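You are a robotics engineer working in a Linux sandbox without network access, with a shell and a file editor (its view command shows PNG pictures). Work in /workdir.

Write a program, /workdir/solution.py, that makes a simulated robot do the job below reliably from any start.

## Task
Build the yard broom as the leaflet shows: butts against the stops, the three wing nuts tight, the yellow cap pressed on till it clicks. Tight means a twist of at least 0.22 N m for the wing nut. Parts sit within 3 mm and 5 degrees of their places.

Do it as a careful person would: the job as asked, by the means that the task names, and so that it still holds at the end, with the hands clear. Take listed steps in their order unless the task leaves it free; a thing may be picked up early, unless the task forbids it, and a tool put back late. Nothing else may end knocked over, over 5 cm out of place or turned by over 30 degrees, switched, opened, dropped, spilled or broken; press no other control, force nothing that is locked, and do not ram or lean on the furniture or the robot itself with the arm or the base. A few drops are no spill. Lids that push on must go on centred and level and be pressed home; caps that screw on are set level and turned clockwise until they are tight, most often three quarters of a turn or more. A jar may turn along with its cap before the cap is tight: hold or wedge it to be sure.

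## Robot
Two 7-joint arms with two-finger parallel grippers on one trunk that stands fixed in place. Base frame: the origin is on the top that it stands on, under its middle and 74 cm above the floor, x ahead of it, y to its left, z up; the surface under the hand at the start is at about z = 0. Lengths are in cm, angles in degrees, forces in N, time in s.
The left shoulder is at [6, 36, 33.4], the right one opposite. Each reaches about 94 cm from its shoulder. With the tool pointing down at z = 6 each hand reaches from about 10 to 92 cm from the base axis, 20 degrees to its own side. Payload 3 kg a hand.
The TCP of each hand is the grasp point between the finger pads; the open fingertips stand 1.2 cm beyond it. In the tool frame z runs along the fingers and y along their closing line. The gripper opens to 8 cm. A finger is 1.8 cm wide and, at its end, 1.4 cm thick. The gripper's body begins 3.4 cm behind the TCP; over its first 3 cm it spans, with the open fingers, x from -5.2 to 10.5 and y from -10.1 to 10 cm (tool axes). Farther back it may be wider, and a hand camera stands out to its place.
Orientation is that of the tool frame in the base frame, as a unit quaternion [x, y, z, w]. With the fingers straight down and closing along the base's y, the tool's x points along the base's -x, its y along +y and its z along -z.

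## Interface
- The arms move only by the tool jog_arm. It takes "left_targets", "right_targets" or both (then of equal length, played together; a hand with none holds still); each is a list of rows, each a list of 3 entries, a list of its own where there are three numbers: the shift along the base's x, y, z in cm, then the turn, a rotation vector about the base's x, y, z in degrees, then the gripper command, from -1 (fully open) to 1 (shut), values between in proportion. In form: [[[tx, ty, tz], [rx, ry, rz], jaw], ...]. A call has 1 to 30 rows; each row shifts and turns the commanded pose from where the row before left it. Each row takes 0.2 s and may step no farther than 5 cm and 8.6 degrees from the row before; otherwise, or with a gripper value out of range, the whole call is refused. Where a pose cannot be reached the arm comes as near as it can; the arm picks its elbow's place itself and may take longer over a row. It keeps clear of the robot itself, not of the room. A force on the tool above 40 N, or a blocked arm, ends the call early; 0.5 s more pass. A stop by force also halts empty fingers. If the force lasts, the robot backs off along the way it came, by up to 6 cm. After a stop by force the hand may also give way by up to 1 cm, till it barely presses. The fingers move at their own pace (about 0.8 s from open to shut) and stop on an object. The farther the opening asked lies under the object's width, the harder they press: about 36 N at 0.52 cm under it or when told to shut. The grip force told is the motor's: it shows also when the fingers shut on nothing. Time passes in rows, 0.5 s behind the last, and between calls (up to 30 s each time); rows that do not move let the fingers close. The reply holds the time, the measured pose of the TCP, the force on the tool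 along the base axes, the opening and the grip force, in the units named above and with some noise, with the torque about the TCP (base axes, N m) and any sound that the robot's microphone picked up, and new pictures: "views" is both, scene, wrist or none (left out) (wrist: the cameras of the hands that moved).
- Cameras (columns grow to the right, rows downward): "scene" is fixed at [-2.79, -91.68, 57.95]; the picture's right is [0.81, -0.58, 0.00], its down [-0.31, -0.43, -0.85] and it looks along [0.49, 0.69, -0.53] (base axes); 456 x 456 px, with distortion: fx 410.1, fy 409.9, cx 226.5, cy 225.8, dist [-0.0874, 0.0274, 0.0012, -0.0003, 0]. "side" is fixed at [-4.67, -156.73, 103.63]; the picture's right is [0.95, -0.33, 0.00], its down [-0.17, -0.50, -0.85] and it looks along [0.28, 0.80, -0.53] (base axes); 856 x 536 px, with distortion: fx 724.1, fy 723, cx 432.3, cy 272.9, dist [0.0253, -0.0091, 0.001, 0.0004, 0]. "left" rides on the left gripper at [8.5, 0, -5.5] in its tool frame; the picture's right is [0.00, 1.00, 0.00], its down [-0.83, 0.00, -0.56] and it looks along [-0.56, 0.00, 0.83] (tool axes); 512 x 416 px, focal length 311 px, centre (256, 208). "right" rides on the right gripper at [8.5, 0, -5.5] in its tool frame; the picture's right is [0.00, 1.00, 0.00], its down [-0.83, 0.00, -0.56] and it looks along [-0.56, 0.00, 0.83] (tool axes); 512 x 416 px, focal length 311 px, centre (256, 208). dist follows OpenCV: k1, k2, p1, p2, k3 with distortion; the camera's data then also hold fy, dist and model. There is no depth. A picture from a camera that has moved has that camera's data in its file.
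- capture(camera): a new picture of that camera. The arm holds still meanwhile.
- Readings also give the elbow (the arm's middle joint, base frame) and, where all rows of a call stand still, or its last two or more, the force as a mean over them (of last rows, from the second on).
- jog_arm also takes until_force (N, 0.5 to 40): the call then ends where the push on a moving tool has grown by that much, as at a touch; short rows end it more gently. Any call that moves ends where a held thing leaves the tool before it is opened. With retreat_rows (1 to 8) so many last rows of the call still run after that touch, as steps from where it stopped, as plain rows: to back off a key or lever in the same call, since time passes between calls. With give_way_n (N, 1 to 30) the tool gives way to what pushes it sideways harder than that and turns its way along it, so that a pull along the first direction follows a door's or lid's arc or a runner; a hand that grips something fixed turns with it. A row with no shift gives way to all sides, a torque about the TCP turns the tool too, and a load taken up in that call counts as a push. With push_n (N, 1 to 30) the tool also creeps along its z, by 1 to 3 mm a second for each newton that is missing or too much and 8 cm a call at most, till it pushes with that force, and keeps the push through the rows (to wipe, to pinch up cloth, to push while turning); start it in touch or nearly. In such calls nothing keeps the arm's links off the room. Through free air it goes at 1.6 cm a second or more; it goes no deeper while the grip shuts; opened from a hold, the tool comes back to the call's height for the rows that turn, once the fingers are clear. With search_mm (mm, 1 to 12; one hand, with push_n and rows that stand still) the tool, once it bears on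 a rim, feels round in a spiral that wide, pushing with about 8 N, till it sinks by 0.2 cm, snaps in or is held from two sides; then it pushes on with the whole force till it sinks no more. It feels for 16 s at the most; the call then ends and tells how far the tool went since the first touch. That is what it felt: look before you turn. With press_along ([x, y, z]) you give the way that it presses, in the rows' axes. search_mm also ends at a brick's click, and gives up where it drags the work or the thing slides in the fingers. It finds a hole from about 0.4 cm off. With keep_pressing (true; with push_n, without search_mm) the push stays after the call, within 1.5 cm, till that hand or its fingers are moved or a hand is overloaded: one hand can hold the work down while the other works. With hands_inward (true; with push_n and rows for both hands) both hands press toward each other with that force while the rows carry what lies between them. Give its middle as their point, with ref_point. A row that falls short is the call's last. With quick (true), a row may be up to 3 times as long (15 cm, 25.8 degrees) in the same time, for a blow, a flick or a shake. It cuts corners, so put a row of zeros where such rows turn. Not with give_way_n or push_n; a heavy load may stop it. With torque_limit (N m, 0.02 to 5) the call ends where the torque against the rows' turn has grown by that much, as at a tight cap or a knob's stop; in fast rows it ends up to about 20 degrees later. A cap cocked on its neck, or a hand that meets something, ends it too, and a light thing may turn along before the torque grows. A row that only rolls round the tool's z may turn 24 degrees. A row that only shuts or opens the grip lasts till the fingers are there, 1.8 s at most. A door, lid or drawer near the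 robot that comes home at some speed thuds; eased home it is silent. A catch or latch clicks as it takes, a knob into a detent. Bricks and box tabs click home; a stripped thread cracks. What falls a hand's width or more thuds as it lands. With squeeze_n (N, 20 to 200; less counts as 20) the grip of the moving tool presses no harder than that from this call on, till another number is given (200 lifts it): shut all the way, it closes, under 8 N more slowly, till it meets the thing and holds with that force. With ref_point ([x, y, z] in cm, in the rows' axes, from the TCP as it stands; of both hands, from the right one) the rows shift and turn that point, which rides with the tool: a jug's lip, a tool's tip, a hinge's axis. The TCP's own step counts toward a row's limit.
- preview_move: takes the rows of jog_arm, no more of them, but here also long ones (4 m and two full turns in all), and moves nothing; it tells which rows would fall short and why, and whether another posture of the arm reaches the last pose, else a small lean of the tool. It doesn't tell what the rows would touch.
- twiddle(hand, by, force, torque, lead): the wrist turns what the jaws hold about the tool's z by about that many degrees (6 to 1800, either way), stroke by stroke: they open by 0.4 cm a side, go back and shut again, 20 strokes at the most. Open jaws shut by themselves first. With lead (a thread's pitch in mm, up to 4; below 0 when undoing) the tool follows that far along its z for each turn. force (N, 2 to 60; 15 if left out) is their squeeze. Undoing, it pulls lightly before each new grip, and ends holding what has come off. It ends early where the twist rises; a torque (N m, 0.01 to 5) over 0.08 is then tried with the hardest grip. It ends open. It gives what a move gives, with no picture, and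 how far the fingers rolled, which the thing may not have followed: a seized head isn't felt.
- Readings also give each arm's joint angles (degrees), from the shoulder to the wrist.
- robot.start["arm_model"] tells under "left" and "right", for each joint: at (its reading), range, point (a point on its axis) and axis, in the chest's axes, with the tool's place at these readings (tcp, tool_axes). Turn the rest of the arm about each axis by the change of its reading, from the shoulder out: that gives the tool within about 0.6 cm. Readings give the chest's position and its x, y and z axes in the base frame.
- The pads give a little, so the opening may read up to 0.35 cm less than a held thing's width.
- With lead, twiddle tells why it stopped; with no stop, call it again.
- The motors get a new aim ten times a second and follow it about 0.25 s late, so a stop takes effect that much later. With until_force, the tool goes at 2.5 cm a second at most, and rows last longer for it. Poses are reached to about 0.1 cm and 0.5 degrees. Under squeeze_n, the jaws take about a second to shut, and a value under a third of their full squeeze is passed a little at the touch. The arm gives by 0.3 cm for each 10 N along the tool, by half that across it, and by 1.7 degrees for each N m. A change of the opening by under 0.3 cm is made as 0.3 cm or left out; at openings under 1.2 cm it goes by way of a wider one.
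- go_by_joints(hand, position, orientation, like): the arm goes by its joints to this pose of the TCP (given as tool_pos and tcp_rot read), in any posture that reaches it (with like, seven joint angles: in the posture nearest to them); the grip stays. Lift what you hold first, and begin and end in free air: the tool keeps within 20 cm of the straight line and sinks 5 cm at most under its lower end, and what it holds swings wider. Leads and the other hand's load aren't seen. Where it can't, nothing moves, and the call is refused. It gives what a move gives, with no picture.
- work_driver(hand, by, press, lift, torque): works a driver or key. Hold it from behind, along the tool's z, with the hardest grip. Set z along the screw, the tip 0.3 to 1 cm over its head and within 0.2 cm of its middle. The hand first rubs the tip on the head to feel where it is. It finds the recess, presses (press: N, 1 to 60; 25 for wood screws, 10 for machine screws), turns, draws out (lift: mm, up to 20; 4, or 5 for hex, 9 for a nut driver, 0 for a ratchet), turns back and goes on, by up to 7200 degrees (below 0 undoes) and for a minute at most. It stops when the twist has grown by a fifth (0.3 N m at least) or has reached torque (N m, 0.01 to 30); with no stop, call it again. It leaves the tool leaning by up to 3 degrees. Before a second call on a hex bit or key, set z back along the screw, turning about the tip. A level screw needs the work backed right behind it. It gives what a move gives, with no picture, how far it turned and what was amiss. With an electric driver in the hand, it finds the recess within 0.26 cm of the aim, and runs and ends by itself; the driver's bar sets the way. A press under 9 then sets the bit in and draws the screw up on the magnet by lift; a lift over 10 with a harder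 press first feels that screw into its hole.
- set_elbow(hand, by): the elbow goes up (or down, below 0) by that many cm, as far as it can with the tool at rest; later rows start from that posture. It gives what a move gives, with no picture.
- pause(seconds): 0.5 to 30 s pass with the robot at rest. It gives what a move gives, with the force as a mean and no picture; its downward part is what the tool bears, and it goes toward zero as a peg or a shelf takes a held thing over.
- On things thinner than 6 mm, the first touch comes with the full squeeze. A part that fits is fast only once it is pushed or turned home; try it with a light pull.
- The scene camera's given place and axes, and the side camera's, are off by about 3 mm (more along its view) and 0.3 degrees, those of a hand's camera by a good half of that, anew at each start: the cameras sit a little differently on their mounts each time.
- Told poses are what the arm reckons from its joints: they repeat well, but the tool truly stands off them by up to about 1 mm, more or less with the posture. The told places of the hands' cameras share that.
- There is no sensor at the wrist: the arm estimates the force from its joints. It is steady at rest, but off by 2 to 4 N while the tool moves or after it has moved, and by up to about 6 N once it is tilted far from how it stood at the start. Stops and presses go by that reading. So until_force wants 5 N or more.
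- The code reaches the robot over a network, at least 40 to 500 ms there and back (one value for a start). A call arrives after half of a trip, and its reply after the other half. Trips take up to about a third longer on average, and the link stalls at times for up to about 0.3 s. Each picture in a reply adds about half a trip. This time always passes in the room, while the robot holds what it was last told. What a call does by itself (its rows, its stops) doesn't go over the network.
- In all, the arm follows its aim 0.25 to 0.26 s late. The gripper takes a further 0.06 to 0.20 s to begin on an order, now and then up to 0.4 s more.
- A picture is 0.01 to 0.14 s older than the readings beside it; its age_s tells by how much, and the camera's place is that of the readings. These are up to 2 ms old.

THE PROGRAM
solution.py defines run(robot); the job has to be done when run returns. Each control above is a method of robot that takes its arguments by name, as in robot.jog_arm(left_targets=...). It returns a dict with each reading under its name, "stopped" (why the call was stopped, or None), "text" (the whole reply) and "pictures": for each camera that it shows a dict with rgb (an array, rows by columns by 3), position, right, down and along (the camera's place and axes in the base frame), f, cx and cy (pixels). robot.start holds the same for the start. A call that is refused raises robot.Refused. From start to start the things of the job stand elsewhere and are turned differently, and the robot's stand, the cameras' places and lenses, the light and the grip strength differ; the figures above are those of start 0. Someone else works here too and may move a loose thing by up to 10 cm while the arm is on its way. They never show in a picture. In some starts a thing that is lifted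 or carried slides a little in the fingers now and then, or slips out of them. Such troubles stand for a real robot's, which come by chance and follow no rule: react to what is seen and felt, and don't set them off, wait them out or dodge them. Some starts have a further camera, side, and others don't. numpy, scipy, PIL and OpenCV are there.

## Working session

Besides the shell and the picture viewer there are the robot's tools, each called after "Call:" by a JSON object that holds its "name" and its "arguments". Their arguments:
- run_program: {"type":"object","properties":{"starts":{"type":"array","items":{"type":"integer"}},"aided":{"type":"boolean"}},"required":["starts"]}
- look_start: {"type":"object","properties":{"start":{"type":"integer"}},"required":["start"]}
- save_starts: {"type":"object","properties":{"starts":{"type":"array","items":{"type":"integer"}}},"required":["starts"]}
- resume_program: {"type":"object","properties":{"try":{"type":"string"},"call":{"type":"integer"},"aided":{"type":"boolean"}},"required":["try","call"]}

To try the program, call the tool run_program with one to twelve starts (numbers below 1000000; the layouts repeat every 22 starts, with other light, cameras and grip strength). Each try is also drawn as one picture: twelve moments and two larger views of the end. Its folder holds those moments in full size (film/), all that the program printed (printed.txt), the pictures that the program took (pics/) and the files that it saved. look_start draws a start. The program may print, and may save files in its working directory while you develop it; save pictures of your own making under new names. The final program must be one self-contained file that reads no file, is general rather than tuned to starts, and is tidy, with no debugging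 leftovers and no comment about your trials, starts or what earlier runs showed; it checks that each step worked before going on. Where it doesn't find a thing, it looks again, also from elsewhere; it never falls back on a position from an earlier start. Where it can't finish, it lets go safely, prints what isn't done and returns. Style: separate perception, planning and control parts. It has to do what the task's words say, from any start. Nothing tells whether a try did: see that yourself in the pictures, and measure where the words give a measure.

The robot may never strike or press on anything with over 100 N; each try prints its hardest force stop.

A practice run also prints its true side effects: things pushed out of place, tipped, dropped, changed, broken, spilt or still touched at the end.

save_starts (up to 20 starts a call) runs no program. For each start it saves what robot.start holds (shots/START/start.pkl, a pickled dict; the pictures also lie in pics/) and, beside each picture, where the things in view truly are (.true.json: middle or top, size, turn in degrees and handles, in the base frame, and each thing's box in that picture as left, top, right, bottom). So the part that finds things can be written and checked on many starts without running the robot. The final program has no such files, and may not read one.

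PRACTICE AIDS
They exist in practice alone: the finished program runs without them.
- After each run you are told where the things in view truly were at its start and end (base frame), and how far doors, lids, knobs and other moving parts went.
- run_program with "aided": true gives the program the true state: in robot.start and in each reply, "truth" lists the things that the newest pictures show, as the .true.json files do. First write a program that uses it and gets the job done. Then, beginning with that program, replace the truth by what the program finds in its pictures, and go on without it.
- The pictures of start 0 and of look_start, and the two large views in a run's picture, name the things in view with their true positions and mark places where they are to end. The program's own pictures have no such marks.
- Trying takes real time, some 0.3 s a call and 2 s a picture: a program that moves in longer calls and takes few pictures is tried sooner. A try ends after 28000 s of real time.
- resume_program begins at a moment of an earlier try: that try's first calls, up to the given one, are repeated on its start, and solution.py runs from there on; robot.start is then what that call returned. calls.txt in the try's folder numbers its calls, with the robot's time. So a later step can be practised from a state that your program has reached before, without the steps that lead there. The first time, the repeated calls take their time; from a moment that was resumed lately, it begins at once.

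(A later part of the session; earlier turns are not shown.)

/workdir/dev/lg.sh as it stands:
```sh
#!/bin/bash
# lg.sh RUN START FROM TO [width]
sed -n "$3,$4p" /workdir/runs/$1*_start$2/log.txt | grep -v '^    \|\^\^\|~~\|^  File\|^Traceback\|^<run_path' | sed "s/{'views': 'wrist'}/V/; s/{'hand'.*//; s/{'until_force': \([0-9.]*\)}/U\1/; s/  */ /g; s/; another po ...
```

```bash
cd /workdir && bash dev/lg.sh 042 46 1175 1395 170 | grep -v "^refit\|^ROLL" | awk 'NR<=12 || NR>75' | cut -c1-170 | head -120
```

```text
 #929 1457.1 L4 [40.44 11.34 12.08] [-170.6 0.2 0.2] F[ 0.8 -0.9 -0.9] Mz-0.09 w4.62 e4 
== checkpoint p23 at call 929
cpu 108
 #931 1459.8 go_by_joints L0 [40.41 11.36 12.1 ] [-170.6 0.3 -0. ] F[ 0.3 -1.1 -0.7] Mz-0.18 w4.62 e0 
 #932 1461.1 L3 [37.37 13.21 18.97] [-170.5 -10. 0.4] F[ 1.4 -2.8 -1.7] Mz-0.2 w8.0 e-1 
 #933 1462.3 L3 [34.14 15.1 26. ] [-170.7 -19.9 0. ] F[ 1.8 -2.2 -0.5] Mz-0.04 w8.0 e-4 
 #934 1463.2 L1 [34.15 15.09 26. ] [-170.7 -19.9 0. ] F[ 1.9 -2.3 -0.6] Mz-0.04 w8.0 e-4 V 
ASKEW 0.4637416862172472
 #936 1465.0 L3 [35.11 19.11 22.92] [-155.2 -16.3 -0.1] F[ 0.7 -0.3 -0.2] Mz-0.03 w6.01 e-3 
 #937 1466.2 L3 [36.42 25.12 18.38] [-133. -10.8 -0.1] F[ 0.4 -2.4 -0.5] Mz-0.01 w6.01 e-2 
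 #938 1467.5 L3 [37.9 31.18 13.69] [-110. -5.5 -0.1] F[ 0.9 -2. 0.3] Mz-0.17 w6.01 e0 
 #939 1468.8 L3 [39.37 37.17 9.2 ] [-87.2 -0.2 0.4] F[ 0.3 -1.7 -0.6] Mz-0.06 w6.01 e0 
 #1004 1609.7 R26 [50.94 2.83 5. ] [150.5 0.3 0.8] F[-3. -1.6 1.3] Mz0.45 w1.49 e-1 {'torque_limit': 0.45} stopped in row 5 (right hand): the torque grew by the amount as
tight after 2 32.27786023510424 [-0.05 -0.13 0.45] 1.49 (40.48,7.08,0.00 y88.3 t0.0,0.0)
 #1005 1611.1 R1 [50.97 2.8 5. ] [149.3 0.2 0.4] F[-0.5 1.4 0.1] Mz-0.14 w4.6 e-1 
 #1006 1612.6 R4 [50.98 2.87 12. ] [149.3 0.2 0.4] F[1. 1.2 0. ] Mz0.01 w4.6 e-1 
 #1008 1614.8 R7 [35.57 14.95 10.84] [144. 0. -0.1] F[ 3.3 -1. 0.2] Mz-0.09 w4.6 e-2 
 #1009 1615.6 R1 [35.57 14.96 10.84] [144. 0. -0.1] F[ 3.2 -1. 0.3] Mz-0.1 w4.6 e-2 V 
stud [0.12 0.01 0.2 ] 0.89 0.85
 #1011 1617.6 R4 [40.54 11.3 9. ] [145.9 0. 0.4] F[0.9 1.7 0.9] Mz-0.04 w4.6 e-2 
 #1012 1618.6 R1 [40.63 11.35 5.04] [146. -0. -0.4] F[-1.7 0.2 0.2] Mz-0.06 w4.6 e-2 
 #1013 1619.8 R1 [40.63 11.31 5.03] [146. -0. -0.4] F[-2. -0.5 0. ] Mz-0.04 w1.28 e-2 
 #1014 1622.1 R20 [40.54 11.34 5.04] [115. -0.1 0.5] F[-0.2 -0.4 -1. ] Mz-0.09 w1.39 e-0 {'torque_limit': 0.45} stopped in row 6 (right hand): the torque grew by the amou
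tight after 0 30.901420228465625 [ 0.06 0.19 -0.09] 1.39 (40.36,7.12,0.00 y87.9 t0.0,0.0)
 #1015 1623.3 R1 [40.58 11.31 5.05] [115. -0.1 0.5] F[ 0.9 0. -0.8] Mz-0.09 w4.58 e-0 
 #1016 1624.8 R4 [40.6 11.33 12.09] [115. 0. 0.4] F[0. 0. 0.2] Mz-0.25 w4.58 e-0 
 #1018 1627.0 R7 [24.21 6.77 10.76] [149. -0.2 -0.3] F[2.2 0.7 0.5] Mz-0.25 w4.58 e-1 
 #1019 1627.9 R1 [24.23 6.77 10.75] [149. -0.2 -0.3] F[2.2 0.6 0.5] Mz-0.26 w4.58 e-1 V 
stud [ 0.09 -0.02 0.18] 0.92 0.85
 #1021 1629.7 R4 [29.6 3.7 9.01] [160. 0.3 0.3] F[-0.8 1.2 0.2] Mz-0.05 w4.58 e-1 
 #1022 1630.6 R1 [29.73 3.71 5.11] [160.3 -0.1 -0.1] F[ 2.7 -0.6 0.6] Mz0.06 w4.58 e-2 
 #1023 1631.8 R1 [29.7 3.7 5.11] [160.3 -0.1 -0.1] F[ 1.9 -0.8 0.5] Mz0.09 w1.28 e-2 
 #1024 1634.2 R21 [29.64 3.69 5.14] [126.9 -0.1 0.2] F[1.7 1.6 0.2] Mz-0.01 w1.39 e-0 {'torque_limit': 0.45} stopped in row 7 (right hand): the torque grew by the amount 
tight after 0 33.2032248574894 [-0.18 0.29 -0.01] 1.39 (40.39,7.22,0.00 y87.9 t0.0,0.0)
 #1025 1635.4 R1 [29.63 3.68 5.13] [127.5 -0.1 0.2] F[1.1 0.1 0.1] Mz-0.02 w4.58 e-0 
 #1026 1636.9 R4 [29.64 3.65 12.11] [127.5 -0.1 0.2] F[ 0.4 0.4 -0.6] Mz-0.15 w4.58 e-0 
 #1028 1638.9 R6 [46.69 7.65 10.8 ] [130.7 0.3 -0. ] F[-0.8 -0.1 0.8] Mz-0.17 w4.58 e0 
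 #1029 1639.8 R1 [46.65 7.65 10.81] [130.7 0.2 -0.2] F[-0.8 0.1 0.7] Mz-0.18 w4.58 e0 V 
stud [0.07 0.02 0.12] 0.75 0.6
 #1031 1642.6 R9 [50.87 2.89 9.09] [-174.6 0. 0.1] F[-1.4 2. 1.4] Mz-0.03 w4.58 e-2 
 #1032 1643.5 R1 [50.91 2.86 5.13] [-174.6 -0. 0. ] F[-0.4 -0.8 0.7] Mz-0.08 w4.58 e-2 
 #1033 1645.1 R1 [50.88 2.84 5.1 ] [-174.7 -0. 0. ] F[-1.3 -0.4 0.9] Mz-0.06 w1.28 e-2 
 #1034 1647.7 R27 [50.84 2.79 5.09] [153.4 -0.4 0.4] F[-0.7 -0.1 1.2] Mz0.24 w1.41 e-0 {'torque_limit': 0.45} stopped in row 6 (right hand): the torque grew by the amount
tight after 0 32.03289400322777 [-0.06 0.17 0.24] 1.41 (40.39,7.15,0.00 y87.9 t0.0,0.0)
 #1035 1649.0 R1 [50.84 2.79 5.08] [152.9 -0.4 0.5] F[2.4 1.7 1. ] Mz-0.11 w4.6 e-0 
 #1036 1650.4 R4 [50.82 2.81 12.07] [152.9 -0.4 0.5] F[ 0.3 -0.1 -0.4] Mz-0.03 w4.6 e-1 
 #1037 1651.3 L1 [39.45 37.26 1.93] [-87.7 0.7 0.1] F[ 0.7 -1.6 -2.2] Mz-0.19 w6.01 e-1 
 #1038 1652.3 L1 [39.45 37.26 1.92] [-87.7 0.7 0.1] F[ 0.6 -1.5 -2.1] Mz-0.21 w7.2 e-1 
 #1039 1653.8 L4 [39.47 37.36 8.93] [-87.7 0.6 -0. ] F[-0.5 -2.1 -2. ] Mz-0.09 w7.2 e0 
 #1040 1654.6 R1 [50.82 2.84 12.07] [152.9 -0.4 0.5] F[ 0. -0.5 -0.1] Mz-0.09 w4.6 e-0 
 #1041 1655.7 R1 [50.82 2.84 12.07] [152.9 -0.4 0.5] F[ 0. -0.5 -0.1] Mz-0.09 w5.8 e-0 
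== checkpoint p24 at call 1041
cpu 110
NEXT grip left IN [ 17.76 -2.56 1.57 -59.77 -0. 0. ] [41.36 34.22 1.75 87.94 -0. 0. ] (41.15,28.23,1.65 y87.9 t0.0,0.0)
 #1043 1661.7 R26 [ 27.59 -58.25 41.1 ] [-42.1 -0.1 -0.1] F[-0.7 0.8 1.7] Mz-0.23 w5.8 e-9 
 #1044 1662.8 R2 [ 26.51 -60.47 42.05] [-50.2 -0.1 -0. ] F[1.3 3.1 0.7] Mz-0.15 w5.8 e-9 
 #1046 1664.6 L3 [35.65 28.8 8.76] [-81.8 0.4 0.2] F[ 1.5 -0.5 -0.9] Mz-0.04 w4.6 e-0 
 #1047 1666.2 L3 [30.09 15.8 8.57] [-74.2 -0. -0.2] F[ 0.8 -1.7 -0.8] Mz-0.14 w4.6 e-1 
 #1048 1667.5 L3 [22.71 4.75 8.69] [-65. 0. 0.2] F[ 1. -0.9 -0.2] Mz-0.09 w4.6 e1 
 #1049 1669.0 go_by_joints L0 [22.69 4.78 8.69] [-65.1 0.1 -0.2] F[ 0.8 -1.2 -0.7] Mz-0.03 w4.6 e0 
 #1050 1670.2 L3 [17.83 -2.72 8.59] [-59.7 -0.3 0.3] F[ 1.6 -1.9 -1. ] Mz-0.2 w4.6 e2 
 #1051 1671.1 L1 [17.84 -2.71 8.59] [-59.7 -0.2 0.3] F[ 1.6 -1.9 -1. ] Mz-0.21 w4.6 e2 V 
 #1052 1672.3 L2 [17.94 -2.78 4.6 ] [-59.7 0.1 -0.1] F[ 1.6 -1.9 0.1] Mz-0.08 w4.6 e3 
 #1053 1674.7 L9 [17.99 -2.79 1.59] [-59.7 0.1 -0.1] F[ 1.5 -2.3 1. ] Mz-0.19 w4.6 e3 U8.0 
 #1054 1676.0 L1 [17.99 -2.79 1.59] [-59.7 0.1 -0.1] F[ 1.5 -2.3 0.9] Mz-0.18 w2.88 e3 
width 2.88 expected 2.94
 #1055 1677.4 L4 [17.96 -2.73 8.64] [-59.7 0.1 -0.1] F[ 0.3 -1.9 -1.6] Mz-0.12 w2.88 e2 
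 #1057 1678.9 L3 [20.39 0.92 7.98] [-44.8 -0.1 0.3] F[ 0.2 -2.4 -0.3] Mz-0.21 w2.88 e1 
 #1058 1680.1 L3 [24.08 6.65 7.22] [-22.5 0. -0.2] F[-0.3 -2.3 -1. ] Mz-0.19 w2.88 e1 
 #1059 1681.5 L3 [27.7 12.11 6.38] [-0.7 0.2 -0.1] F[ 0.9 -2.1 -1.3] Mz-0.14 w2.88 e0 
 #1060 1682.9 L3 [31.26 19.11 5.72] [21.5 -0. 0.4] F[ 0.2 -3.7 -0.4] Mz-0.24 w2.88 e-0 
 #1061 1684.2 L3 [34.71 28.8 5.79] [44.6 -0. -0.4] F[ 0.4 -2.5 -1.1] Mz-0.11 w2.88 e-1 
 #1062 1685.6 L3 [38.25 38.58 5.74] [65.9 0.1 -0.1] F[ 0.3 -3.1 0.2] Mz-0.17 w2.88 e-2 
 #1063 1686.8 L3 [41.65 48.33 5.79] [88.2 -0.1 0.1] F[ 1.2 -2. -1.1] Mz0.03 w2.88 e-4 
 #1064 1687.7 L1 [41.74 48.22 5.76] [88.7 -0. 0. ] F[ 1. -1.6 -0.9] Mz0.02 w2.88 e-4 
 #1066 1694.7 R26 [38.3 -5.79 18.58] [146.8 -0.2 0.2] F[0.2 0.7 2.5] Mz-0.11 w3.78 e-0 
 #1067 1696.3 R5 [40.26 3.16 11.79] [178.1 0.4 -0.5] F[1.5 1.5 1.1] Mz-0.12 w3.78 e1 
 #1068 1698.0 R1 [40.21 3.29 11.76] [178.1 0.4 -0.5] F[0.3 1.6 0.6] Mz-0.07 w3.78 e1 V 
 #1069 1699.2 R2 [40.12 3.14 7.61] [178.1 -0. 0.2] F[ 1. -1.6 -0.7] Mz0.03 w3.78 e1 
 #1070 1701.6 R9 [40.17 3.13 4.66] [178.1 -0. 0.2] F[0. 0.4 1.8] Mz0.05 w3.78 e1 U8.0 
 #1071 1702.7 R1 [40.17 3.13 4.69] [177.9 -0. 0.2] F[-0.2 0.2 1.8] Mz0.11 w1.97 e1 
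width 1.97 expected 2.0
 #1072 1708.0 L30 [34.73 15.69 5.53] [-94.9 0.4 -0.2] F[ 0.3 -1.8 -0.7] Mz-0.03 w2.88 e3 stopped in row 24 (right hand): the force on the tool passed its limit at 40 N (t
TROUBLE the left arm was held up: stopped in row 24 (right hand): the force on the tool passed its limit at 40 N (the readings are from after the stop) (hand on the other
 #1073 1708.8 L1 [34.72 15.72 5.52] [-94.9 0.4 -0.2] F[ 0.6 -1.8 -0.6] Mz-0.03 w2.88 e3
 #1074 1710.3 L4 [34.71 15.75 12.52] [-94.9 0.4 -0.2] F[ 1.1 -1.7 -2.6] Mz-0.15 w2.88 e-3
 #1075 1711.1 R1 [40.18 3.08 4.68] [177.9 0. -0.2] F[ 2. -1.7 0.1] Mz-0.12 w1.97 e1
 #1076 1712.2 R1 [40.18 3.08 4.67] [177.9 -0.1 -0.2] F[ 2. -1.3 0.2] Mz-0.1 w3.17 e1
 #1077 1713.6 R4 [40.12 3.07 11.69] [177.9 -0.1 -0.2] F[ 0.8 -0.1 -0.4] Mz-0.1 w3.17 e1
 #1079 1714.8 R26 [40.12 3.03 12.23] [177.9 -0.1 -0.3] F[ 0.5 -0.9 0.7] Mz-0.17 w3.17 e1 stopped in row 2 (left hand): the force on the tool passed its limit at 40 N (the
TROUBLE the right arm was held up: stopped in row 2 (left hand): the force on the tool passed its limit at 40 N (the readings are from after the stop); the commanded pose
 #1080 1715.7 L1 [34.77 15.76 12.51] [-94.9 0.5 -0.1] F[ 0.1 -2. -1.4] Mz-0.13 w2.88 e-3
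 #1081 1716.5 R1 [40.08 3.01 12.17] [177.9 -0.1 -0.2] F[ 0.7 -1.5 0.9] Mz-0.16 w3.17 e1
 #1082 1717.6 R1 [40.08 3.01 12.17] [177.9 -0.1 -0.2] F[ 0.8 -1.5 0.8] Mz-0.15 w4.37 e1
 #1084 1718.8 R26 [40.1 2.81 13.96] [177.8 -0.1 -0.1] F[1.4 0. 0.8] Mz-0.17 w4.37 e1 stopped in row 2 (left hand): the force on the tool passed its limit at 40 N (the rea
TROUBLE the right arm was held up: stopped in row 2 (left hand): the force on the tool passed its limit at 40 N (the readings are from after the stop); the commanded pose
```

```bash
cd /workdir && bash dev/lg.sh 042 54 505 860 170 | grep -v "^ #" | cut -c1-190 | head -90
```

```text
refit shell (36.05,-7.98,0.00 y97.9 t0.0,0.0) -> (35.95,-8.15,0.01 y97.7 t0.0,0.0) 0.85 0.87
SEATS [0.12, 0.37, 0.31, 0.45]
== checkpoint p6 at call 403
cpu 74
NEXT bundle right IN [36.01 22.19 1.78 90.84 1. 0. ] [ 39.57 -24.17 2.1 -81.09 -0. 0. ] (37.09,-8.36,1.50 y-81.1 t0.0,0.0)
refit bundle (36.25,6.21,0.90 y90.8 t1.0,0.0) -> (36.40,6.51,0.90 y91.2 t1.0,0.0) 0.9 0.77
width 1.98 expected 2.1
in hand bundle [ 0.19 -0. 0.03] [ 0. -0.14 -0.04] 0.58 0.5
in hand bundle [0.15 0. 0.05] [-0. -0.22 -0.02] 0.67 0.5
refit shell (35.95,-8.15,0.00 y97.7 t0.0,0.0) -> (36.07,-7.96,0.00 y97.9 t0.0,0.0) 0.9 0.87
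SEATS [0.13, 0.31, 0.37, 2.45, 0.41]
== checkpoint p7 at call 429
cpu 75
NEXT bundle right IN [ 61.96 -28.13 1.78 -89.91 1. 0. ] [ 42.55 -23.46 2.1 -78.57 -0. 0. ] (39.38,-7.78,1.50 y-78.6 t0.0,0.0)
refit bundle (61.93,-12.14,0.90 y-89.9 t1.0,0.0) -> (62.02,-12.37,0.90 y-89.9 t1.0,0.0) 0.78 0.65
width 1.98 expected 2.1
in hand bundle [0.19 0.01 0.06] [-0.01 -0.28 0.14] 0.67 0.5
in hand bundle [0.19 0.02 0.06] [-0.01 -0.27 0.21] 0.69 0.5
refit shell (36.07,-7.96,0.00 y97.9 t0.0,0.0) -> (36.05,-7.96,0.01 y97.9 t0.0,0.0) 0.91 0.86
SEATS [0.13, 0.3, 0.13, None, None, 0.45]
refit shell (36.05,-7.96,0.00 y97.9 t0.0,0.0) -> (36.05,-7.96,0.01 y97.9 t0.0,0.0) 0.91 0.88
SEATS [0.13, 0.3, 0.13, None, None, 0.45]
TROUBLE a bundle does not lie in its groove
== checkpoint p8 at call 451
cpu 76
found bundle (28.23,-8.94,0.92 y-89.5 t1.4,0.1)
gauged (28.23,-8.94,0.92 y-89.5 t1.4,0.1) -> (28.27,-9.21,1.58 y-89.2 t-1.0,0.1) 0.79
found bundle (30.65,-8.93,0.90 y-88.3 t1.0,-0.0)
gauged (30.65,-8.93,0.90 y-88.3 t1.0,-0.0) -> (30.65,-9.34,1.45 y-88.1 t-0.8,-0.0) 0.81
NEXT bundle left IN [ 34.37 48.11 1.74 -179.46 1. 0. ] [ 44.74 -20.41 2.1 -76.16 -0. 0. ] (41.51,-7.30,1.50 y-76.2 t0.0,0.0)
refit bundle (47.86,48.23,0.90 y-179.5 t1.0,0.0) -> (47.76,48.27,0.90 y-179.3 t1.0,0.0) 0.69 0.62
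width 1.83 expected 2.0
in hand bundle [ 0.02 -0.01 0.06] [ 0. -0.17 -0.04] 0.74 0.45
in hand bundle [ 0.03 -0.01 0.06] [ 0. -0.09 -0.05] 0.7 0.45
refit shell (36.05,-7.96,0.00 y97.9 t0.0,0.0) -> (35.96,-8.12,-0.00 y97.8 t0.0,0.0) 0.88 0.84
SEATS [0.15, 0.32, 0.16, 0.23, 0.37, 0.45]
NEXT bundle left aside [ 21.54 -20.68 1.63 -92.97 1. -0. ] [ 56.28 -17.93 2.08 -77.97 -0. 0. ] (54.72,-10.60,1.48 y-78.0 t0.0,0.0)
refit bundle (21.93,-13.20,0.90 y-93.0 t1.0,-0.0) -> (21.67,-13.57,0.90 y-92.5 t1.0,-0.0) 0.7 0.65
width 1.71 expected 1.8
refit bundle (54.72,-10.60,0.90 y-78.0 t1.0,0.0) -> (54.53,-10.62,0.90 y-78.4 t1.0,0.0) 0.89 0.81
NEXT bundle right IN [ 57.74 -26.28 1.78 -78.41 1. 0. ] [ 47.98 -22.28 2.1 -73.93 -0. 0. ] (43.55,-6.91,1.50 y-73.9 t0.0,0.0)
refit bundle (54.53,-10.62,0.90 y-78.4 t1.0,0.0) -> (54.61,-10.50,0.90 y-78.0 t1.0,0.0) 0.78 0.73
width 2.01 expected 2.1
in hand bundle [0.02 0.02 0.05] [-0.01 -0.16 0.21] 0.69 0.5
in hand bundle [0.01 0.01 0.05] [-0.01 -0.17 0.19] 0.69 0.5
refit shell (35.96,-8.12,0.00 y97.8 t0.0,0.0) -> (36.07,-7.97,0.00 y97.9 t0.0,0.0) 0.87 0.81
SEATS [0.14, 0.42, 0.3, 0.11, 0.18, 0.36, 0.44]
== checkpoint p9 at call 600
cpu 81
NEXT bundle left DRAG [ 28.49 -24.96 3.63 0.81 -0. 0. ] [ 27.52 -26.7 3.63 0.81 -0. 0. ] (27.30,-10.96,1.58 y-89.2 t-1.0,0.1)
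found bundle (28.09,-10.72,0.90 y-91.5 t1.0,0.0)
gauged (28.09,-10.72,0.90 y-91.5 t1.0,0.0) -> (28.17,-11.01,1.38 y-91.5 t-0.2,0.0) 0.78
== checkpoint p10 at call 641
cpu 87
refit shell (36.07,-7.97,0.00 y97.9 t0.0,0.0) -> (35.81,-8.23,0.00 y97.6 t0.0,0.0) 0.88 0.82
SEATS [0.02, 0.3, 0.07, -0.0, 0.0, None, None, 0.26]
refit shell (35.81,-8.23,0.00 y97.6 t0.0,0.0) -> (35.78,-8.23,-0.00 y97.7 t0.0,0.0) 0.84 0.78
SEATS [0.02, 0.3, 0.07, -0.0, 0.0, None, 3.77, 0.26]
TROUBLE a bundle does not lie in its groove
found bundle (28.14,-10.77,0.90 y-91.6 t1.0,0.0)
gauged (28.14,-10.77,0.90 y-91.6 t1.0,0.0) -> (28.12,-11.01,1.43 y-91.3 t-0.7,0.0) 0.84
refit shell (35.78,-8.23,0.00 y97.7 t0.0,0.0) -> (35.79,-8.24,-0.00 y97.6 t0.0,0.0) 0.87 0.81
SEATS [0.01, 0.3, 0.08, 0.0, 0.01, None, 0.12, 0.26]
refit shell (35.79,-8.24,0.00 y97.6 t0.0,0.0) -> (35.81,-8.22,0.01 y97.7 t0.0,0.0) 0.85 0.79
SEATS [0.01, 0.3, 0.08, 0.0, 0.01, None, 0.12, 0.26]
TROUBLE a bundle does not lie in its groove
```

```bash
cd /workdir && grep -n "^def butt_gap" -B1 -A28 src/p30_find.py; bash dev/lg.sh 042 55 670 775 170 | grep -v "^ #" | cut -c1-190 | head -40
```

```text
339-
340:def butt_gap(pose, view):
341-    """How far a bundle lies from this pose against the stop; None if it does not show in that groove."""
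342-    butt = first_wood(pose, np.arange(-2.0, 5.0, 0.05), 0.8, view)
343-    fit = fit_pose(bundle_shape, pose @ Pose(butt * EX), [view], (0.2, 0.3, 0.05, 0, 0.2, 1), (6, 4, 3, 2, 1.5))
344-    gap, aside, _ = pose.inv()(fit.pose.p)
345-    return gap if fit.share > 0.3 and abs(aside) < 0.4 and -0.3 < gap < 4.0 else None
346-
347-
348-def fit_spigot(handle, view):
349-    """The best fit of the handle, which can have swung about its stud, to a view of its end."""
350-    guesses = search_pose(spigot_shape, [handle], [view], level_shifts(1.5, 0.05) @ handle.R.T * (1, 1, 0), 2.0)
351-    end = fit_pose(spigot_shape, guesses[0], [view], (0.3, 0.3, 0.15, 0, 0, 0), (9, 6, 4, 3, 2, 1.5))
352-    tip, along = end.pose(HANDLE_LENGTH * EX), unit(end.pose(HANDLE_LENGTH * EX) - handle.p)
353-    return end._replace(pose=Pose(tip, swing(handle.R[:, 0], along) @ handle.R) @ Pose(-HANDLE_LENGTH * EX))
354-
355-
356-def handle_swing(head, view):
357-    """The angle by which the handle has swung about its stud in a head at this pose."""
358-    pivot = head @ Pose(STUDS[2] + (SHELL_FLOOR + HANDLE_FLAT) * EZ)
359-    poses = [pivot @ Pose.flat(0, 0, 0, yaw) @ Pose(-HANDLE_HOLE * EX) for yaw in np.arange(-4, 4.1, 0.25)]
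360-    guess, = search_pose(shaft_shape, poses, [view], np.zeros((1, 3)))
361-    fit = fit_pose(shaft_shape, guess, [view], (0, 0.05, 0.3, 0, 0, 2), FINE, Pose(pivot.p, guess.R))
362-    if fit.share < 0.4:
363-        raise Trouble("the handle does not show in the head")
364-    return wrap(fit.pose.yaw - head.yaw)
365-
366-
367-def fit_on_handle(shape, seat, view):
368-    """The best fit of a grip or cap that has been started on the handle, and is to go on to this seat."""
refit shell (30.90,-2.05,0.00 y-62.5 t0.0,0.0) -> (30.79,-2.18,-0.00 y-62.6 t0.0,0.0) 0.79 0.72
SEATS [0.0, 0.46, 0.5, 0.4, 0.35, 0.37, 0.01, 0.31]
== checkpoint p10 at call 489
cpu 82
refit shell (30.79,-2.18,0.00 y-62.6 t0.0,0.0) -> (30.90,-2.07,0.00 y-62.5 t0.0,0.0) 0.83 0.77
SEATS [0.02, 0.48, 0.5, 0.46, 0.43, 0.37, 0.06, None]
refit shell (30.90,-2.07,0.00 y-62.5 t0.0,0.0) -> (30.88,-2.05,0.00 y-62.5 t0.0,0.0) 0.86 0.8
SEATS [0.02, 0.48, 0.5, 0.46, 0.43, 0.37, 0.06, None]
TROUBLE a bundle does not lie in its groove
found bundle (24.12,-5.85,0.90 y125.2 t1.0,0.0)
gauged (24.12,-5.85,0.90 y125.2 t1.0,0.0) -> (23.93,-5.50,1.68 y125.2 t-1.0,0.0) 0.85
refit shell (30.88,-2.05,0.00 y-62.5 t0.0,0.0) -> (30.89,-2.06,-0.00 y-62.5 t0.0,0.0) 0.84 0.77
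SEATS [0.01, 0.47, 0.5, 0.46, 0.43, 0.37, 0.04, None]
refit shell (30.89,-2.06,0.00 y-62.5 t0.0,0.0) -> (30.90,-2.05,0.00 y-62.5 t0.0,0.0) 0.87 0.8
SEATS [0.01, 0.47, 0.5, 0.46, 0.43, 0.37, 0.04, None]
TROUBLE a bundle does not lie in its groove
found bundle (24.13,-5.84,0.89 y125.2 t1.0,0.0)
gauged (24.13,-5.84,0.89 y125.2 t1.0,0.0) -> (23.94,-5.51,1.64 y125.3 t-0.8,0.0) 0.86
refit shell (30.90,-2.05,0.00 y-62.5 t0.0,0.0) -> (30.89,-2.05,-0.00 y-62.5 t0.0,0.0) 0.85 0.78
SEATS [0.02, 0.47, 0.5, 0.46, 0.43, 0.37, 0.04, None]
refit shell (30.89,-2.05,0.00 y-62.5 t0.0,0.0) -> (30.89,-2.06,0.00 y-62.5 t0.0,0.0) 0.87 0.82
SEATS [0.02, 0.47, 0.5, 0.46, 0.43, 0.37, 0.04, None]
TROUBLE a bundle does not lie in its groove
```

```bash
cd /workdir && bash dev/lg.sh 042 54 505 570 200 | grep "^ #" | cut -c1-150 | sed -n '10,50p'; cat dev/show.py
```

```text
 #414 612.8 R4 [36.08 22.47 4.99] [90.9 1.2 -0.1] F[-0.4 -0.5 -0.8] Mz0.07 w3.38 e-6 
 #415 615.5 R10 [36.1 22.48 1.66] [90.9 1.4 -0.1] F[ 1. -0.6 0.6] Mz-0.07 w3.38 e-6 U8.0 
 #416 616.5 R1 [36.1 22.47 1.64] [90.9 1.2 -0.1] F[ 1. -0.7 0.7] Mz-0.07 w1.98 e-6 
 #417 617.3 R1 [36.1 22.47 1.64] [90.9 1.2 -0.1] F[ 1. -0.6 0.7] Mz-0.07 w1.98 e-6 V 
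 #418 618.8 R4 [36.05 22.38 8.64] [90.9 1. -0.2] F[-1.1 -1.6 -1.5] Mz-0.04 w1.98 e-6 
 #420 624.4 R24 [ 39.62 -24.74 8.87] [-81. 3.2 -0. ] F[ 1.5 -0.2 -2. ] Mz0.02 w1.98 e0 
 #421 625.3 R1 [ 39.62 -24.72 8.86] [-80.9 3.2 -0. ] F[ 1.3 -0.2 -2.2] Mz0.01 w1.98 e0 V 
 #422 626.3 R1 [ 39.67 -24.62 5.27] [-81. 3.2 -0. ] F[ 0.4 -0.8 0. ] Mz-0.01 w1.98 e2 
 #423 628.1 R6 [ 39.59 -24.58 3.8 ] [-80.9 3.2 -0. ] F[-1.3 -0.8 5.7] Mz0.07 w1.98 e2 U6.0 
 #424 629.1 R1 [ 39.63 -24.61 3.8 ] [-81.3 3.2 0. ] F[ 0.9 -0.4 -1.1] Mz-0.03 w2.88 e2 
 #425 630.5 R4 [ 39.58 -24.46 10.83] [-81.2 3.1 0.1] F[ 0.2 -1. -2.4] Mz-0.16 w2.88 e-1 
 #427 632.4 go_by_joints R0 [ 39.58 -24.47 10.79] [-81.3 3.2 0. ] F[ 0.2 -1.4 -1.2] Mz-0.1 w2.88 e-0 
 #428 635.6 R13 [ 42.42 -10.79 13.94] [ -1.1 -20.2 0.1] F[ 1. -0.4 -1. ] Mz0.0 w8.0 e1 
 #429 636.5 R1 [ 42.43 -10.8 13.95] [ -1.3 -20. 0.1] F[ 0.8 -0.4 -0.8] Mz-0.01 w8.0 e1 V 
 #431 640.9 R14 [ 62.02 -17.06 8.59] [-89.8 0.8 -0. ] F[-0.7 0.1 0. ] Mz-0.02 w3.44 e6 
 #432 642.3 go_by_joints R0 [ 61.98 -17.06 8.61] [-89.6 0.8 -0.2] F[ 1. 1.6 -1.8] Mz-0.07 w3.44 e1 
 #433 643.1 R1 [ 62.01 -17.08 8.6 ] [-89.6 0.8 -0.2] F[ 1. 1.6 -2. ] Mz-0.09 w3.44 e1 V 
 #434 644.8 R4 [ 62.03 -28.38 4.84] [-90. 1. 0.3] F[-0.2 0.7 0.6] Mz0.06 w3.44 e1 
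 #435 647.2 R9 [ 62.05 -28.4 1.82] [-90. 1. 0.3] F[ 0.4 -0.3 0.6] Mz-0.01 w3.44 e1 U8.0 
 #436 648.5 R1 [ 62.06 -28.4 1.83] [-90. 1. 0.3] F[ 0.6 -0.4 0.9] Mz-0.03 w1.98 e1 
 #437 649.3 R1 [ 62.05 -28.4 1.83] [-90. 1. 0.3] F[ 0.5 -0.4 1.1] Mz-0.02 w1.98 e1 V 
 #438 651.1 R4 [ 62. -28.35 8.8 ] [-90. 1. 0.2] F[ 0.2 -0.8 -1.2] Mz-0.01 w1.98 e1 
 #440 653.5 R8 [ 42.62 -23.95 8.91] [-78.5 3.1 -0.3] F[ 1.5 0. -0.4] Mz-0.02 w1.98 e-0 
 #441 654.3 R1 [ 42.66 -23.96 8.91] [-78.5 3.1 -0.3] F[ 1.6 0.1 -0.5] Mz-0.02 w1.98 e-0 V 
 #442 655.2 R1 [ 42.67 -23.85 5.48] [-78.7 3.2 0.3] F[ 0. -0.1 -0.5] Mz-0.02 w1.98 e0 
 #443 657.0 R6 [ 42.63 -23.84 3.95] [-78.6 3.2 0.1] F[-1.1 0.2 1.2] Mz0.01 w1.98 e1 U6.0 
 #444 658.1 R1 [ 42.62 -23.84 3.92] [-78.6 2.7 0.5] F[-1.2 0.3 0.9] Mz0.0 w2.88 e1 
 #445 659.5 R4 [ 42.53 -23.69 10.92] [-78.6 2.7 0.5] F[0.7 0.2 0.8] Mz-0.09 w2.88 e-0 
 #447 663.5 R13 [ 42.6 -10.39 14. ] [ 1.2 -20. -0.2] F[ 1.1 -0.6 1. ] Mz-0.06 w8.0 e0 
 #448 664.4 R1 [ 42.61 -10.39 14.01] [ 1.2 -19.9 -0.2] F[ 0.9 -0.6 1.2] Mz-0.06 w8.0 e0 V 
 #450 665.9 R3 [ 42.86 -12.8 10.92] [ 1.5 -20. 0.4] F[1.2 1.5 2.1] Mz0.02 w8.0 e1 
 #451 666.8 R1 [ 42.85 -12.79 10.93] [ 1.4 -20. 0.3] F[1.4 1.6 2.2] Mz0.03 w8.0 e1 V 
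import sys; sys.path.insert(0,'/workdir/dev')
from tl import *
ims=[]
for n in sys.argv[2:]:
    im=raw(V(sys.argv[1],int(n))).copy(); cv2.putText(im,n,(5,20),0,0.7,(255,255,0),2); ims.append(im)
mont(ims,min(len(ims),3 if len(ims)!=4 else 2))
```

```bash
cd /workdir && ls runs/042_start54/v04[0-5]*.pkl | tr '\n' ' ' | sed 's#runs/042_start54/##g'; python3 dev/show.py 042_start54 403 421 429 441 448 451
```

```text
v0403.pkl v0413.pkl v0417.pkl v0421.pkl v0429.pkl v0433.pkl v0437.pkl v0441.pkl v0448.pkl v0451.pkl 
```

View /workdir/tmp/m.png

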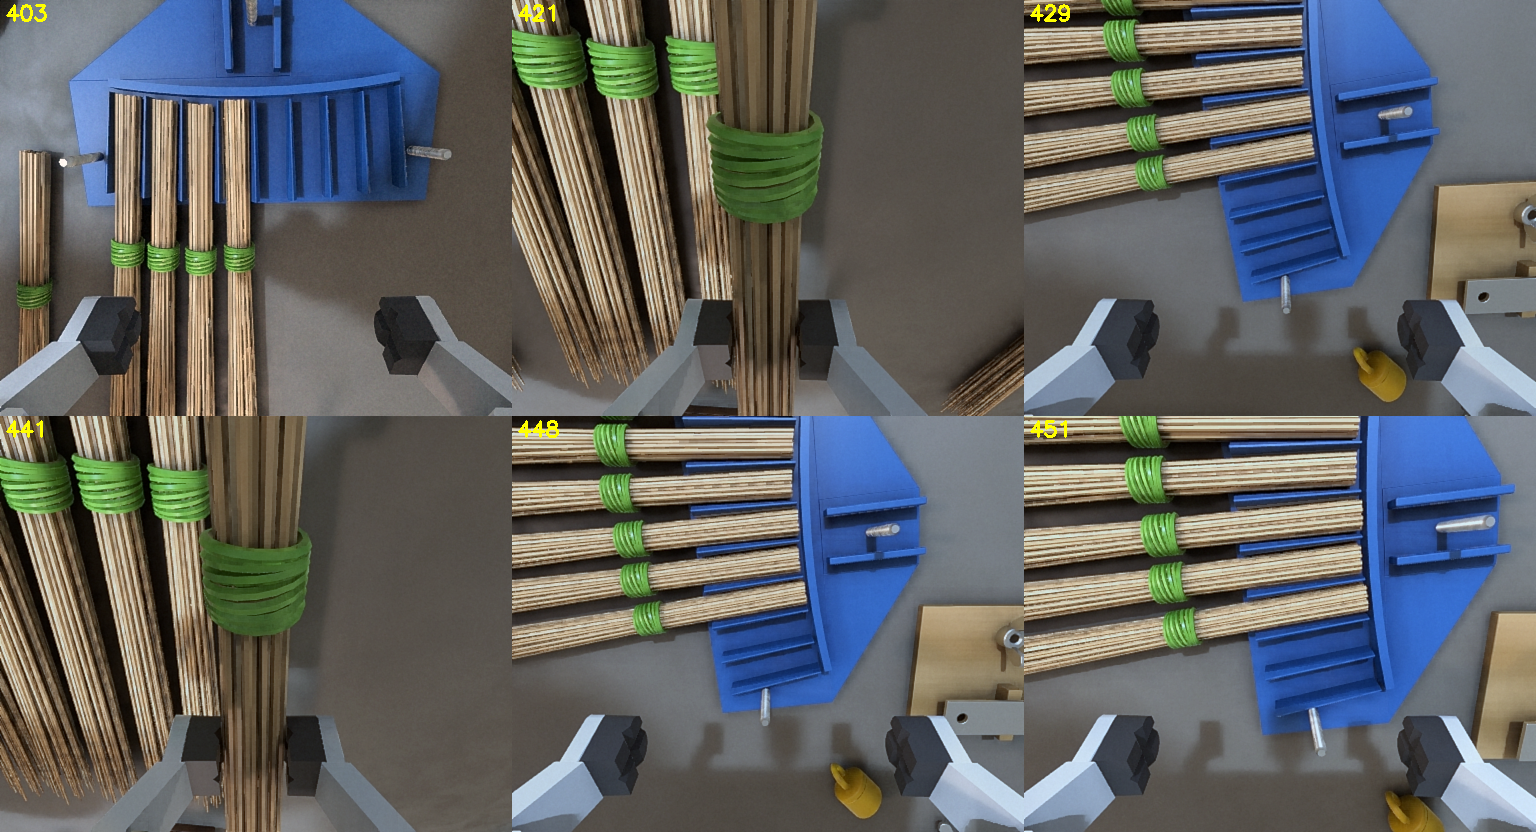

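```bash
cd /workdir && grep -n "def seat_at" -A16 src/p40_plan.py; grep -n "def viewpoints" -A16 src/p40_plan.py; grep -n "^def lies_at" -A14 src/p*.py; grep -n "^def first_wood" -A10 src/p30_find.py; grep -n "def free_seats" -A8 src/p40_plan.py;  bash dev/lg.sh 042 57 370 790 170 | grep -v "^ #" | cut -c1-170 | head -70
```

```text
555:    def seat_at(self, kind, pose):
556-        """The free seat, if any, into which a thing at this pose has fallen when its turn had come."""
557-        earlier = STEPS[:[step[0] for step in STEPS].index(kind)]
558-        if kind in (SHELL, GRIP, CAP) or any(self.loose(step[0]) for step in earlier):
559-            return None
560-        return next((seat for seat in self.free_seats(kind) if lies_at(kind, pose, self.site @ seat)), None)
561-
562-    def turners(self, seat):
563-        """The arms that can give a nut in this seat half a turn at a stroke, the one with most ease first."""
564-        fixed, spot = Obstacles(self.fixtures), self.site(seat.p + NUT_GRIP * EZ)
565-        arms = [arm for arm in self.arms if all(self.allows(arm, tool_pose(spot, arm.mid_yaw(spot) + yaw), WING_CLEARANCE, fixed)
566-                                                for yaw in range(-90, 91, 30))]
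567-        return sorted(arms, key=lambda arm: -min(arm.comfort(spot), 5.0))
568-
569-    def team_comforts(self, axes, origins):
570-        """Per arm at the handle's end and per pose of the shell: how well within reach the work of both arms lies."""
571-        ends = [np.min([arm.comfort(axes @ (x * EX) + origins) for x in (27, 34, 41)], axis=0) + 1.5 for arm in self.arms]
970:    def viewpoints(self, arm, eye, near):
971-        """Stances that put the hand camera at this place, looking down; those like a given stance first."""
972-        tools = [tool_pose(eye, near[3] + yaw, -20) @ Pose(-CAMERA_MOUNT.p) for yaw in range(0, 360, 20)]
973-        stances = [arm.stance(tool) for tool in tools if self.allows(arm, tool, 8.0, self.obstacles())]
974-        return sorted(stances, key=lambda s: abs(s[3] - near[3]) / 30 - min(arm.ease(s), 4.0))
src/p40_plan.py:468:def lies_at(kind, pose, place):
src/p40_plan.py-469-    """Whether a thing at this pose has gone into a place in the broom. A bundle may yet be short of its stop."""
src/p40_plan.py-470-    points = np.zeros(3) if kind in SMALL_PARTS else corners(kind.solids[0]._replace(pad=0.0))
src/p40_plan.py-471-    off = np.abs(place.inv()(pose(points)) - points - (kind is BUNDLE) * 1.8 * EX)
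src/p40_plan.py-472-    return is_level(pose) and np.all(off < {BUNDLE.name: (2.2, 0.6, 0.6), HANDLE.name: (2.0, 1.0, 0.9)}.get(kind.name, (0.6, 0.6, 0.9)))
src/p40_plan.py-473-
src/p40_plan.py-474-
src/p40_plan.py-475-def survey_tour(left, right, shift):
src/p40_plan.py-476-    """Rows of hand, x, y, pitch and roll that lead from the hands' first y over the whole table."""
src/p40_plan.py-477-    return [(0, 50, max(left, 25), 0, 0),
src/p40_plan.py-478-            (1, 58 + shift, right - 6, -25, 0), (1, 30 + abs(shift), right - 6, -30, 0),
src/p40_plan.py-479-            (0, 46, max(left + 10, 27), -10, 0),
src/p40_plan.py-480-            (1, 30 + abs(shift), right + 16, -30, 0), (1, 58 + shift, right + 16, -25, 0),
src/p40_plan.py-481-            (1, 45, min(right, -25), -10, 0),
src/p40_plan.py-482-            (0, 60 + shift, left - 6, -25, 0), (0, 32 + abs(shift), left - 6, -30, 0),
333:def first_wood(pose, xs, z, view):
334-    """The x, in the axes of this pose, from which on a ridge at the height z shows as wood."""
335-    ridge = pose([[(x, y, z) for y in (-0.3, 0, 0.3)] for x in xs])
336-    wood = view.sample(np.float32(view.mask("warm")), view.project(ridge)).mean(1)
337-    return xs[np.argmax(np.cumsum((wood - 0.5)[::-1])[::-1])]
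338-
339-
340-def butt_gap(pose, view):
341-    """How far a bundle lies from this pose against the stop; None if it does not show in that groove."""
342-    butt = first_wood(pose, np.arange(-2.0, 5.0, 0.05), 0.8, view)
343-    fit = fit_pose(bundle_shape, pose @ Pose(butt * EX), [view], (0.2, 0.3, 0.05, 0, 0.2, 1), (6, 4, 3, 2, 1.5))
523:    def free_seats(self, kind):
524-        return [seat for seat in kind.seats
525-                if all(np.linalg.norm((seat.p - thing.seat.p)[:2]) > 1.0 for thing in self.fitted(kind))]
526-
527-    def team(self):
528-        """The arm that works at the handle's end, and the one that works at the head meanwhile."""
529-        first = int(np.argmax(self.team_comforts(self.site.R[None], self.site.p[None])))
530-        return self.arms[first], self.arms[1 - first]
531-
refit shell (41.90,16.13,0.00 y90.1 t0.0,0.0) -> (41.88,16.12,-0.01 y90.1 t0.0,0.0) 0.9 0.88
SEATS [0.33, 0.42, 0.5, 0.35, 0.12]
== checkpoint p7 at call 218
cpu 91
NEXT bundle left IN [ 41.25 -9.24 1.78 -90.23 1. 0. ] [ 37.61 -0.14 2.1 -93.46 -0. 0. ] (38.57,15.83,1.50 y-93.5 t0.0,0.0)
refit bundle (41.31,6.75,0.90 y-90.2 t1.0,0.0) -> (41.07,6.59,0.90 y-89.5 t1.0,0.0) 0.82 0.58
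width 1.97 expected 2.1
in hand bundle [-0. 0.04 0.02] [-0.01 -0.11 0.4 ] 0.62 0.5
TROUBLE the bundle slipped out of the fingers
found bundle (36.17,15.30,1.13 y-94.5 t6.1,-0.1)
gauged (36.17,15.30,1.13 y-94.5 t6.1,-0.1) -> (36.40,15.65,1.65 y-95.9 t-0.0,0.0) 0.78
NEXT bundle left IN [ 60.42 -5.66 1.78 -90.39 1. 0.01] [ 40.47 -0.25 2.1 -91.09 -0. 0. ] (40.77,15.75,1.50 y-91.1 t0.0,0.0)
refit bundle (60.53,10.32,0.90 y-90.4 t1.0,0.0) -> (60.40,10.23,0.89 y-89.8 t1.0,0.0) 0.84 0.77
width 1.97 expected 2.1
in hand bundle [0.04 0.01 0.05] [-0. -0.26 0.09] 0.69 0.5
in hand bundle [0.06 0.01 0.04] [-0. -0.19 0.11] 0.6 0.5
refit shell (41.88,16.12,0.00 y90.1 t0.0,0.0) -> (41.90,16.13,-0.01 y90.1 t0.0,0.0) 0.87 0.81
SEATS [0.34, 0.41, 0.5, 0.35, 0.36, 0.12]
== checkpoint p8 at call 264
cpu 93
NEXT bundle left IN [ 16.74 -6.37 1.78 -89.83 1. -0. ] [ 43.35 -0.23 2.1 -88.75 -0. 0. ] (43.00,15.76,1.50 y-88.8 t0.0,0.0)
refit bundle (16.69,9.62,0.90 y-89.8 t1.0,-0.0) -> (16.52,9.71,0.90 y-89.2 t1.0,-0.0) 0.79 0.46
width 1.97 expected 2.1
in hand bundle [0.06 0.02 0. ] [-0.01 -0.01 0.22] 0.73 0.5
in hand bundle [0.06 0.02 0. ] [-0.01 -0.02 0.19] 0.65 0.46
refit shell (41.90,16.13,0.00 y90.1 t0.0,0.0) -> (41.84,16.08,-0.01 y89.8 t0.0,0.0) 0.83 0.77
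SEATS [0.34, 0.38, 0.45, 0.33, 0.35, 0.1, 0.34]
== checkpoint p9 at call 283
cpu 94
NEXT bundle left DRAG [34.78 -0.02 3.97 -5.89 -0. 0. ] [36.41 -3.67 3.97 -5.89 -0. 0. ] (38.03,11.99,1.65 y-95.9 t-0.0,0.0)
found bundle (42.24,6.94,0.90 y-88.9 t1.0,-0.0)
gauged (42.24,6.94,0.90 y-88.9 t1.0,-0.0) -> (42.39,6.93,0.92 y-89.3 t1.0,-0.0) 0.61
NEXT bundle left aside [ 42.73 -21.05 1.99 -89.29 0.98 -0.01] [ 20.15 -18.25 2.08 -89.29 -0. 0. ] (19.80,9.75,1.48 y-89.3 t0.0,0.0)
refit bundle (42.39,6.93,0.92 y-89.3 t1.0,-0.0) -> (42.54,6.73,0.92 y-89.9 t1.0,-0.0) 0.9 0.3
width 2.61 expected 2.6
refit bundle (19.80,9.75,0.90 y-89.3 t1.0,0.0) -> (19.62,9.11,0.90 y-89.1 t1.0,0.0) 0.9 0.3
NEXT bundle left IN [ 19.86 -6.87 1.78 -89.13 1. 0. ] [ 37.5 -0.15 2.1 -93.72 -0. 0. ] (38.54,15.81,1.50 y-93.7 t0.0,0.0)
refit bundle (19.62,9.11,0.90 y-89.1 t1.0,0.0) -> (19.57,9.79,0.90 y-88.8 t1.0,0.0) 0.9 0.69
width 2.0 expected 2.1
in hand bundle [ 0.11 -0.01 0.04] [ 0.01 -0.19 -0.12] 0.58 0.33
in hand bundle [ 0.09 -0.01 0.05] [ 0. -0.25 -0.11] 0.5 0.33
refit shell (41.84,16.08,0.00 y89.8 t0.0,0.0) -> (42.05,15.53,0.00 y92.3 t0.0,0.0) 0.82 0.74
SEATS [0.04, 0.19, 0.3, 0.09, None, 2.51, -0.0, -0.0]
refit shell (42.05,15.53,0.00 y92.3 t0.0,0.0) -> (42.06,15.54,-0.01 y92.3 t0.0,0.0) 0.75 0.7
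SEATS [0.04, 0.19, 0.3, 0.09, None, 2.51, -0.0, -0.0]
TROUBLE a bundle does not lie in its groove
== checkpoint p10 at call 343
cpu 102
found bundle (39.09,16.07,0.89 y-96.8 t1.0,-0.0)
gauged (39.09,16.07,0.89 y-96.8 t1.0,-0.0) -> (38.87,15.47,2.92 y-95.2 t-3.3,-0.0) 0.47
NEXT bundle left DRAG [37.44 -0.19 4.39 -5.23 -0. 0. ] [36.8 -7.16 4.39 -5.23 -0. 0. ] (38.24,8.50,2.92 y-95.2 t-3.3,-0.0)
TROUBLE the fingers met something over the bundle
found bundle (41.35,15.10,0.89 y-101.8 t1.0,-0.0)
gauged (41.35,15.10,0.89 y-101.8 t1.0,-0.0) -> (41.38,14.74,1.67 y-102.0 t1.8,0.0) 0.39
NEXT bundle right DRAG [ 38.09 -0.65 4.5 -12.04 -0. 0. ] [ 37.26 -4.56 4.5 -12.04 -0. 0. ] (40.54,10.83,1.67 y-102.0 t1.8,0.0)
found bundle (38.62,10.82,2.23 y-93.8 t4.2,0.0)
gauged (38.62,10.82,2.23 y-93.8 t4.2,0.0) -> (38.43,10.71,2.81 y-94.8 t4.0,0.1) 0.73
NEXT bundle left IN [ 37.09 -5.15 4.54 -94.83 4.04 0.13] [ 38.41 -0.86 2.1 -91.3 -0. 0. ] (38.77,15.13,1.50 y-91.3 t0.0,0.0)
refit bundle (38.43,10.71,2.81 y-94.8 t4.0,0.1) -> (38.80,13.27,2.65 y-94.0 t4.1,0.1) 0.6 0.65
width 0.0 expected 2.1
TROUBLE the fingers missed the bundle
found bundle (38.70,10.52,3.18 y-93.9 t5.5,0.0)
gauged (38.70,10.52,3.18 y-93.9 t5.5,0.0) -> (38.31,10.52,3.28 y-94.6 t3.4,0.1) 0.65
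NEXT bundle left aside [ 37.03 -5.36 4.83 -94.61 3.44 0.13] [ 23.98 -4.25 2.08 -94.61 -0. 0. ] (25.26,11.70,1.48 y-94.6 t0.0,0.0)
refit bundle (38.31,10.52,3.28 y-94.6 t3.4,0.1) -> (38.98,11.77,3.19 y-94.9 t3.4,0.1) 0.26 0.33
TROUBLE the bundle is not where it was
found bundle (38.69,11.24,4.10 y-94.0 t1.9,0.0)
gauged (38.69,11.24,4.10 y-94.0 t1.9,0.0) -> (38.40,10.70,2.92 y-94.8 t3.8,0.1) 0.69
NEXT bundle left aside [ 37.06 -5.17 4.58 -94.81 3.82 0.09] [ 23.98 -4.25 2.08 -94.81 -0. 0. ] (25.32,11.69,1.48 y-94.8 t0.0,0.0)
refit bundle (38.40,10.70,2.92 y-94.8 t3.8,0.1) -> (39.00,11.70,2.84 y-94.9 t3.8,0.1) 0.35 0.33
```

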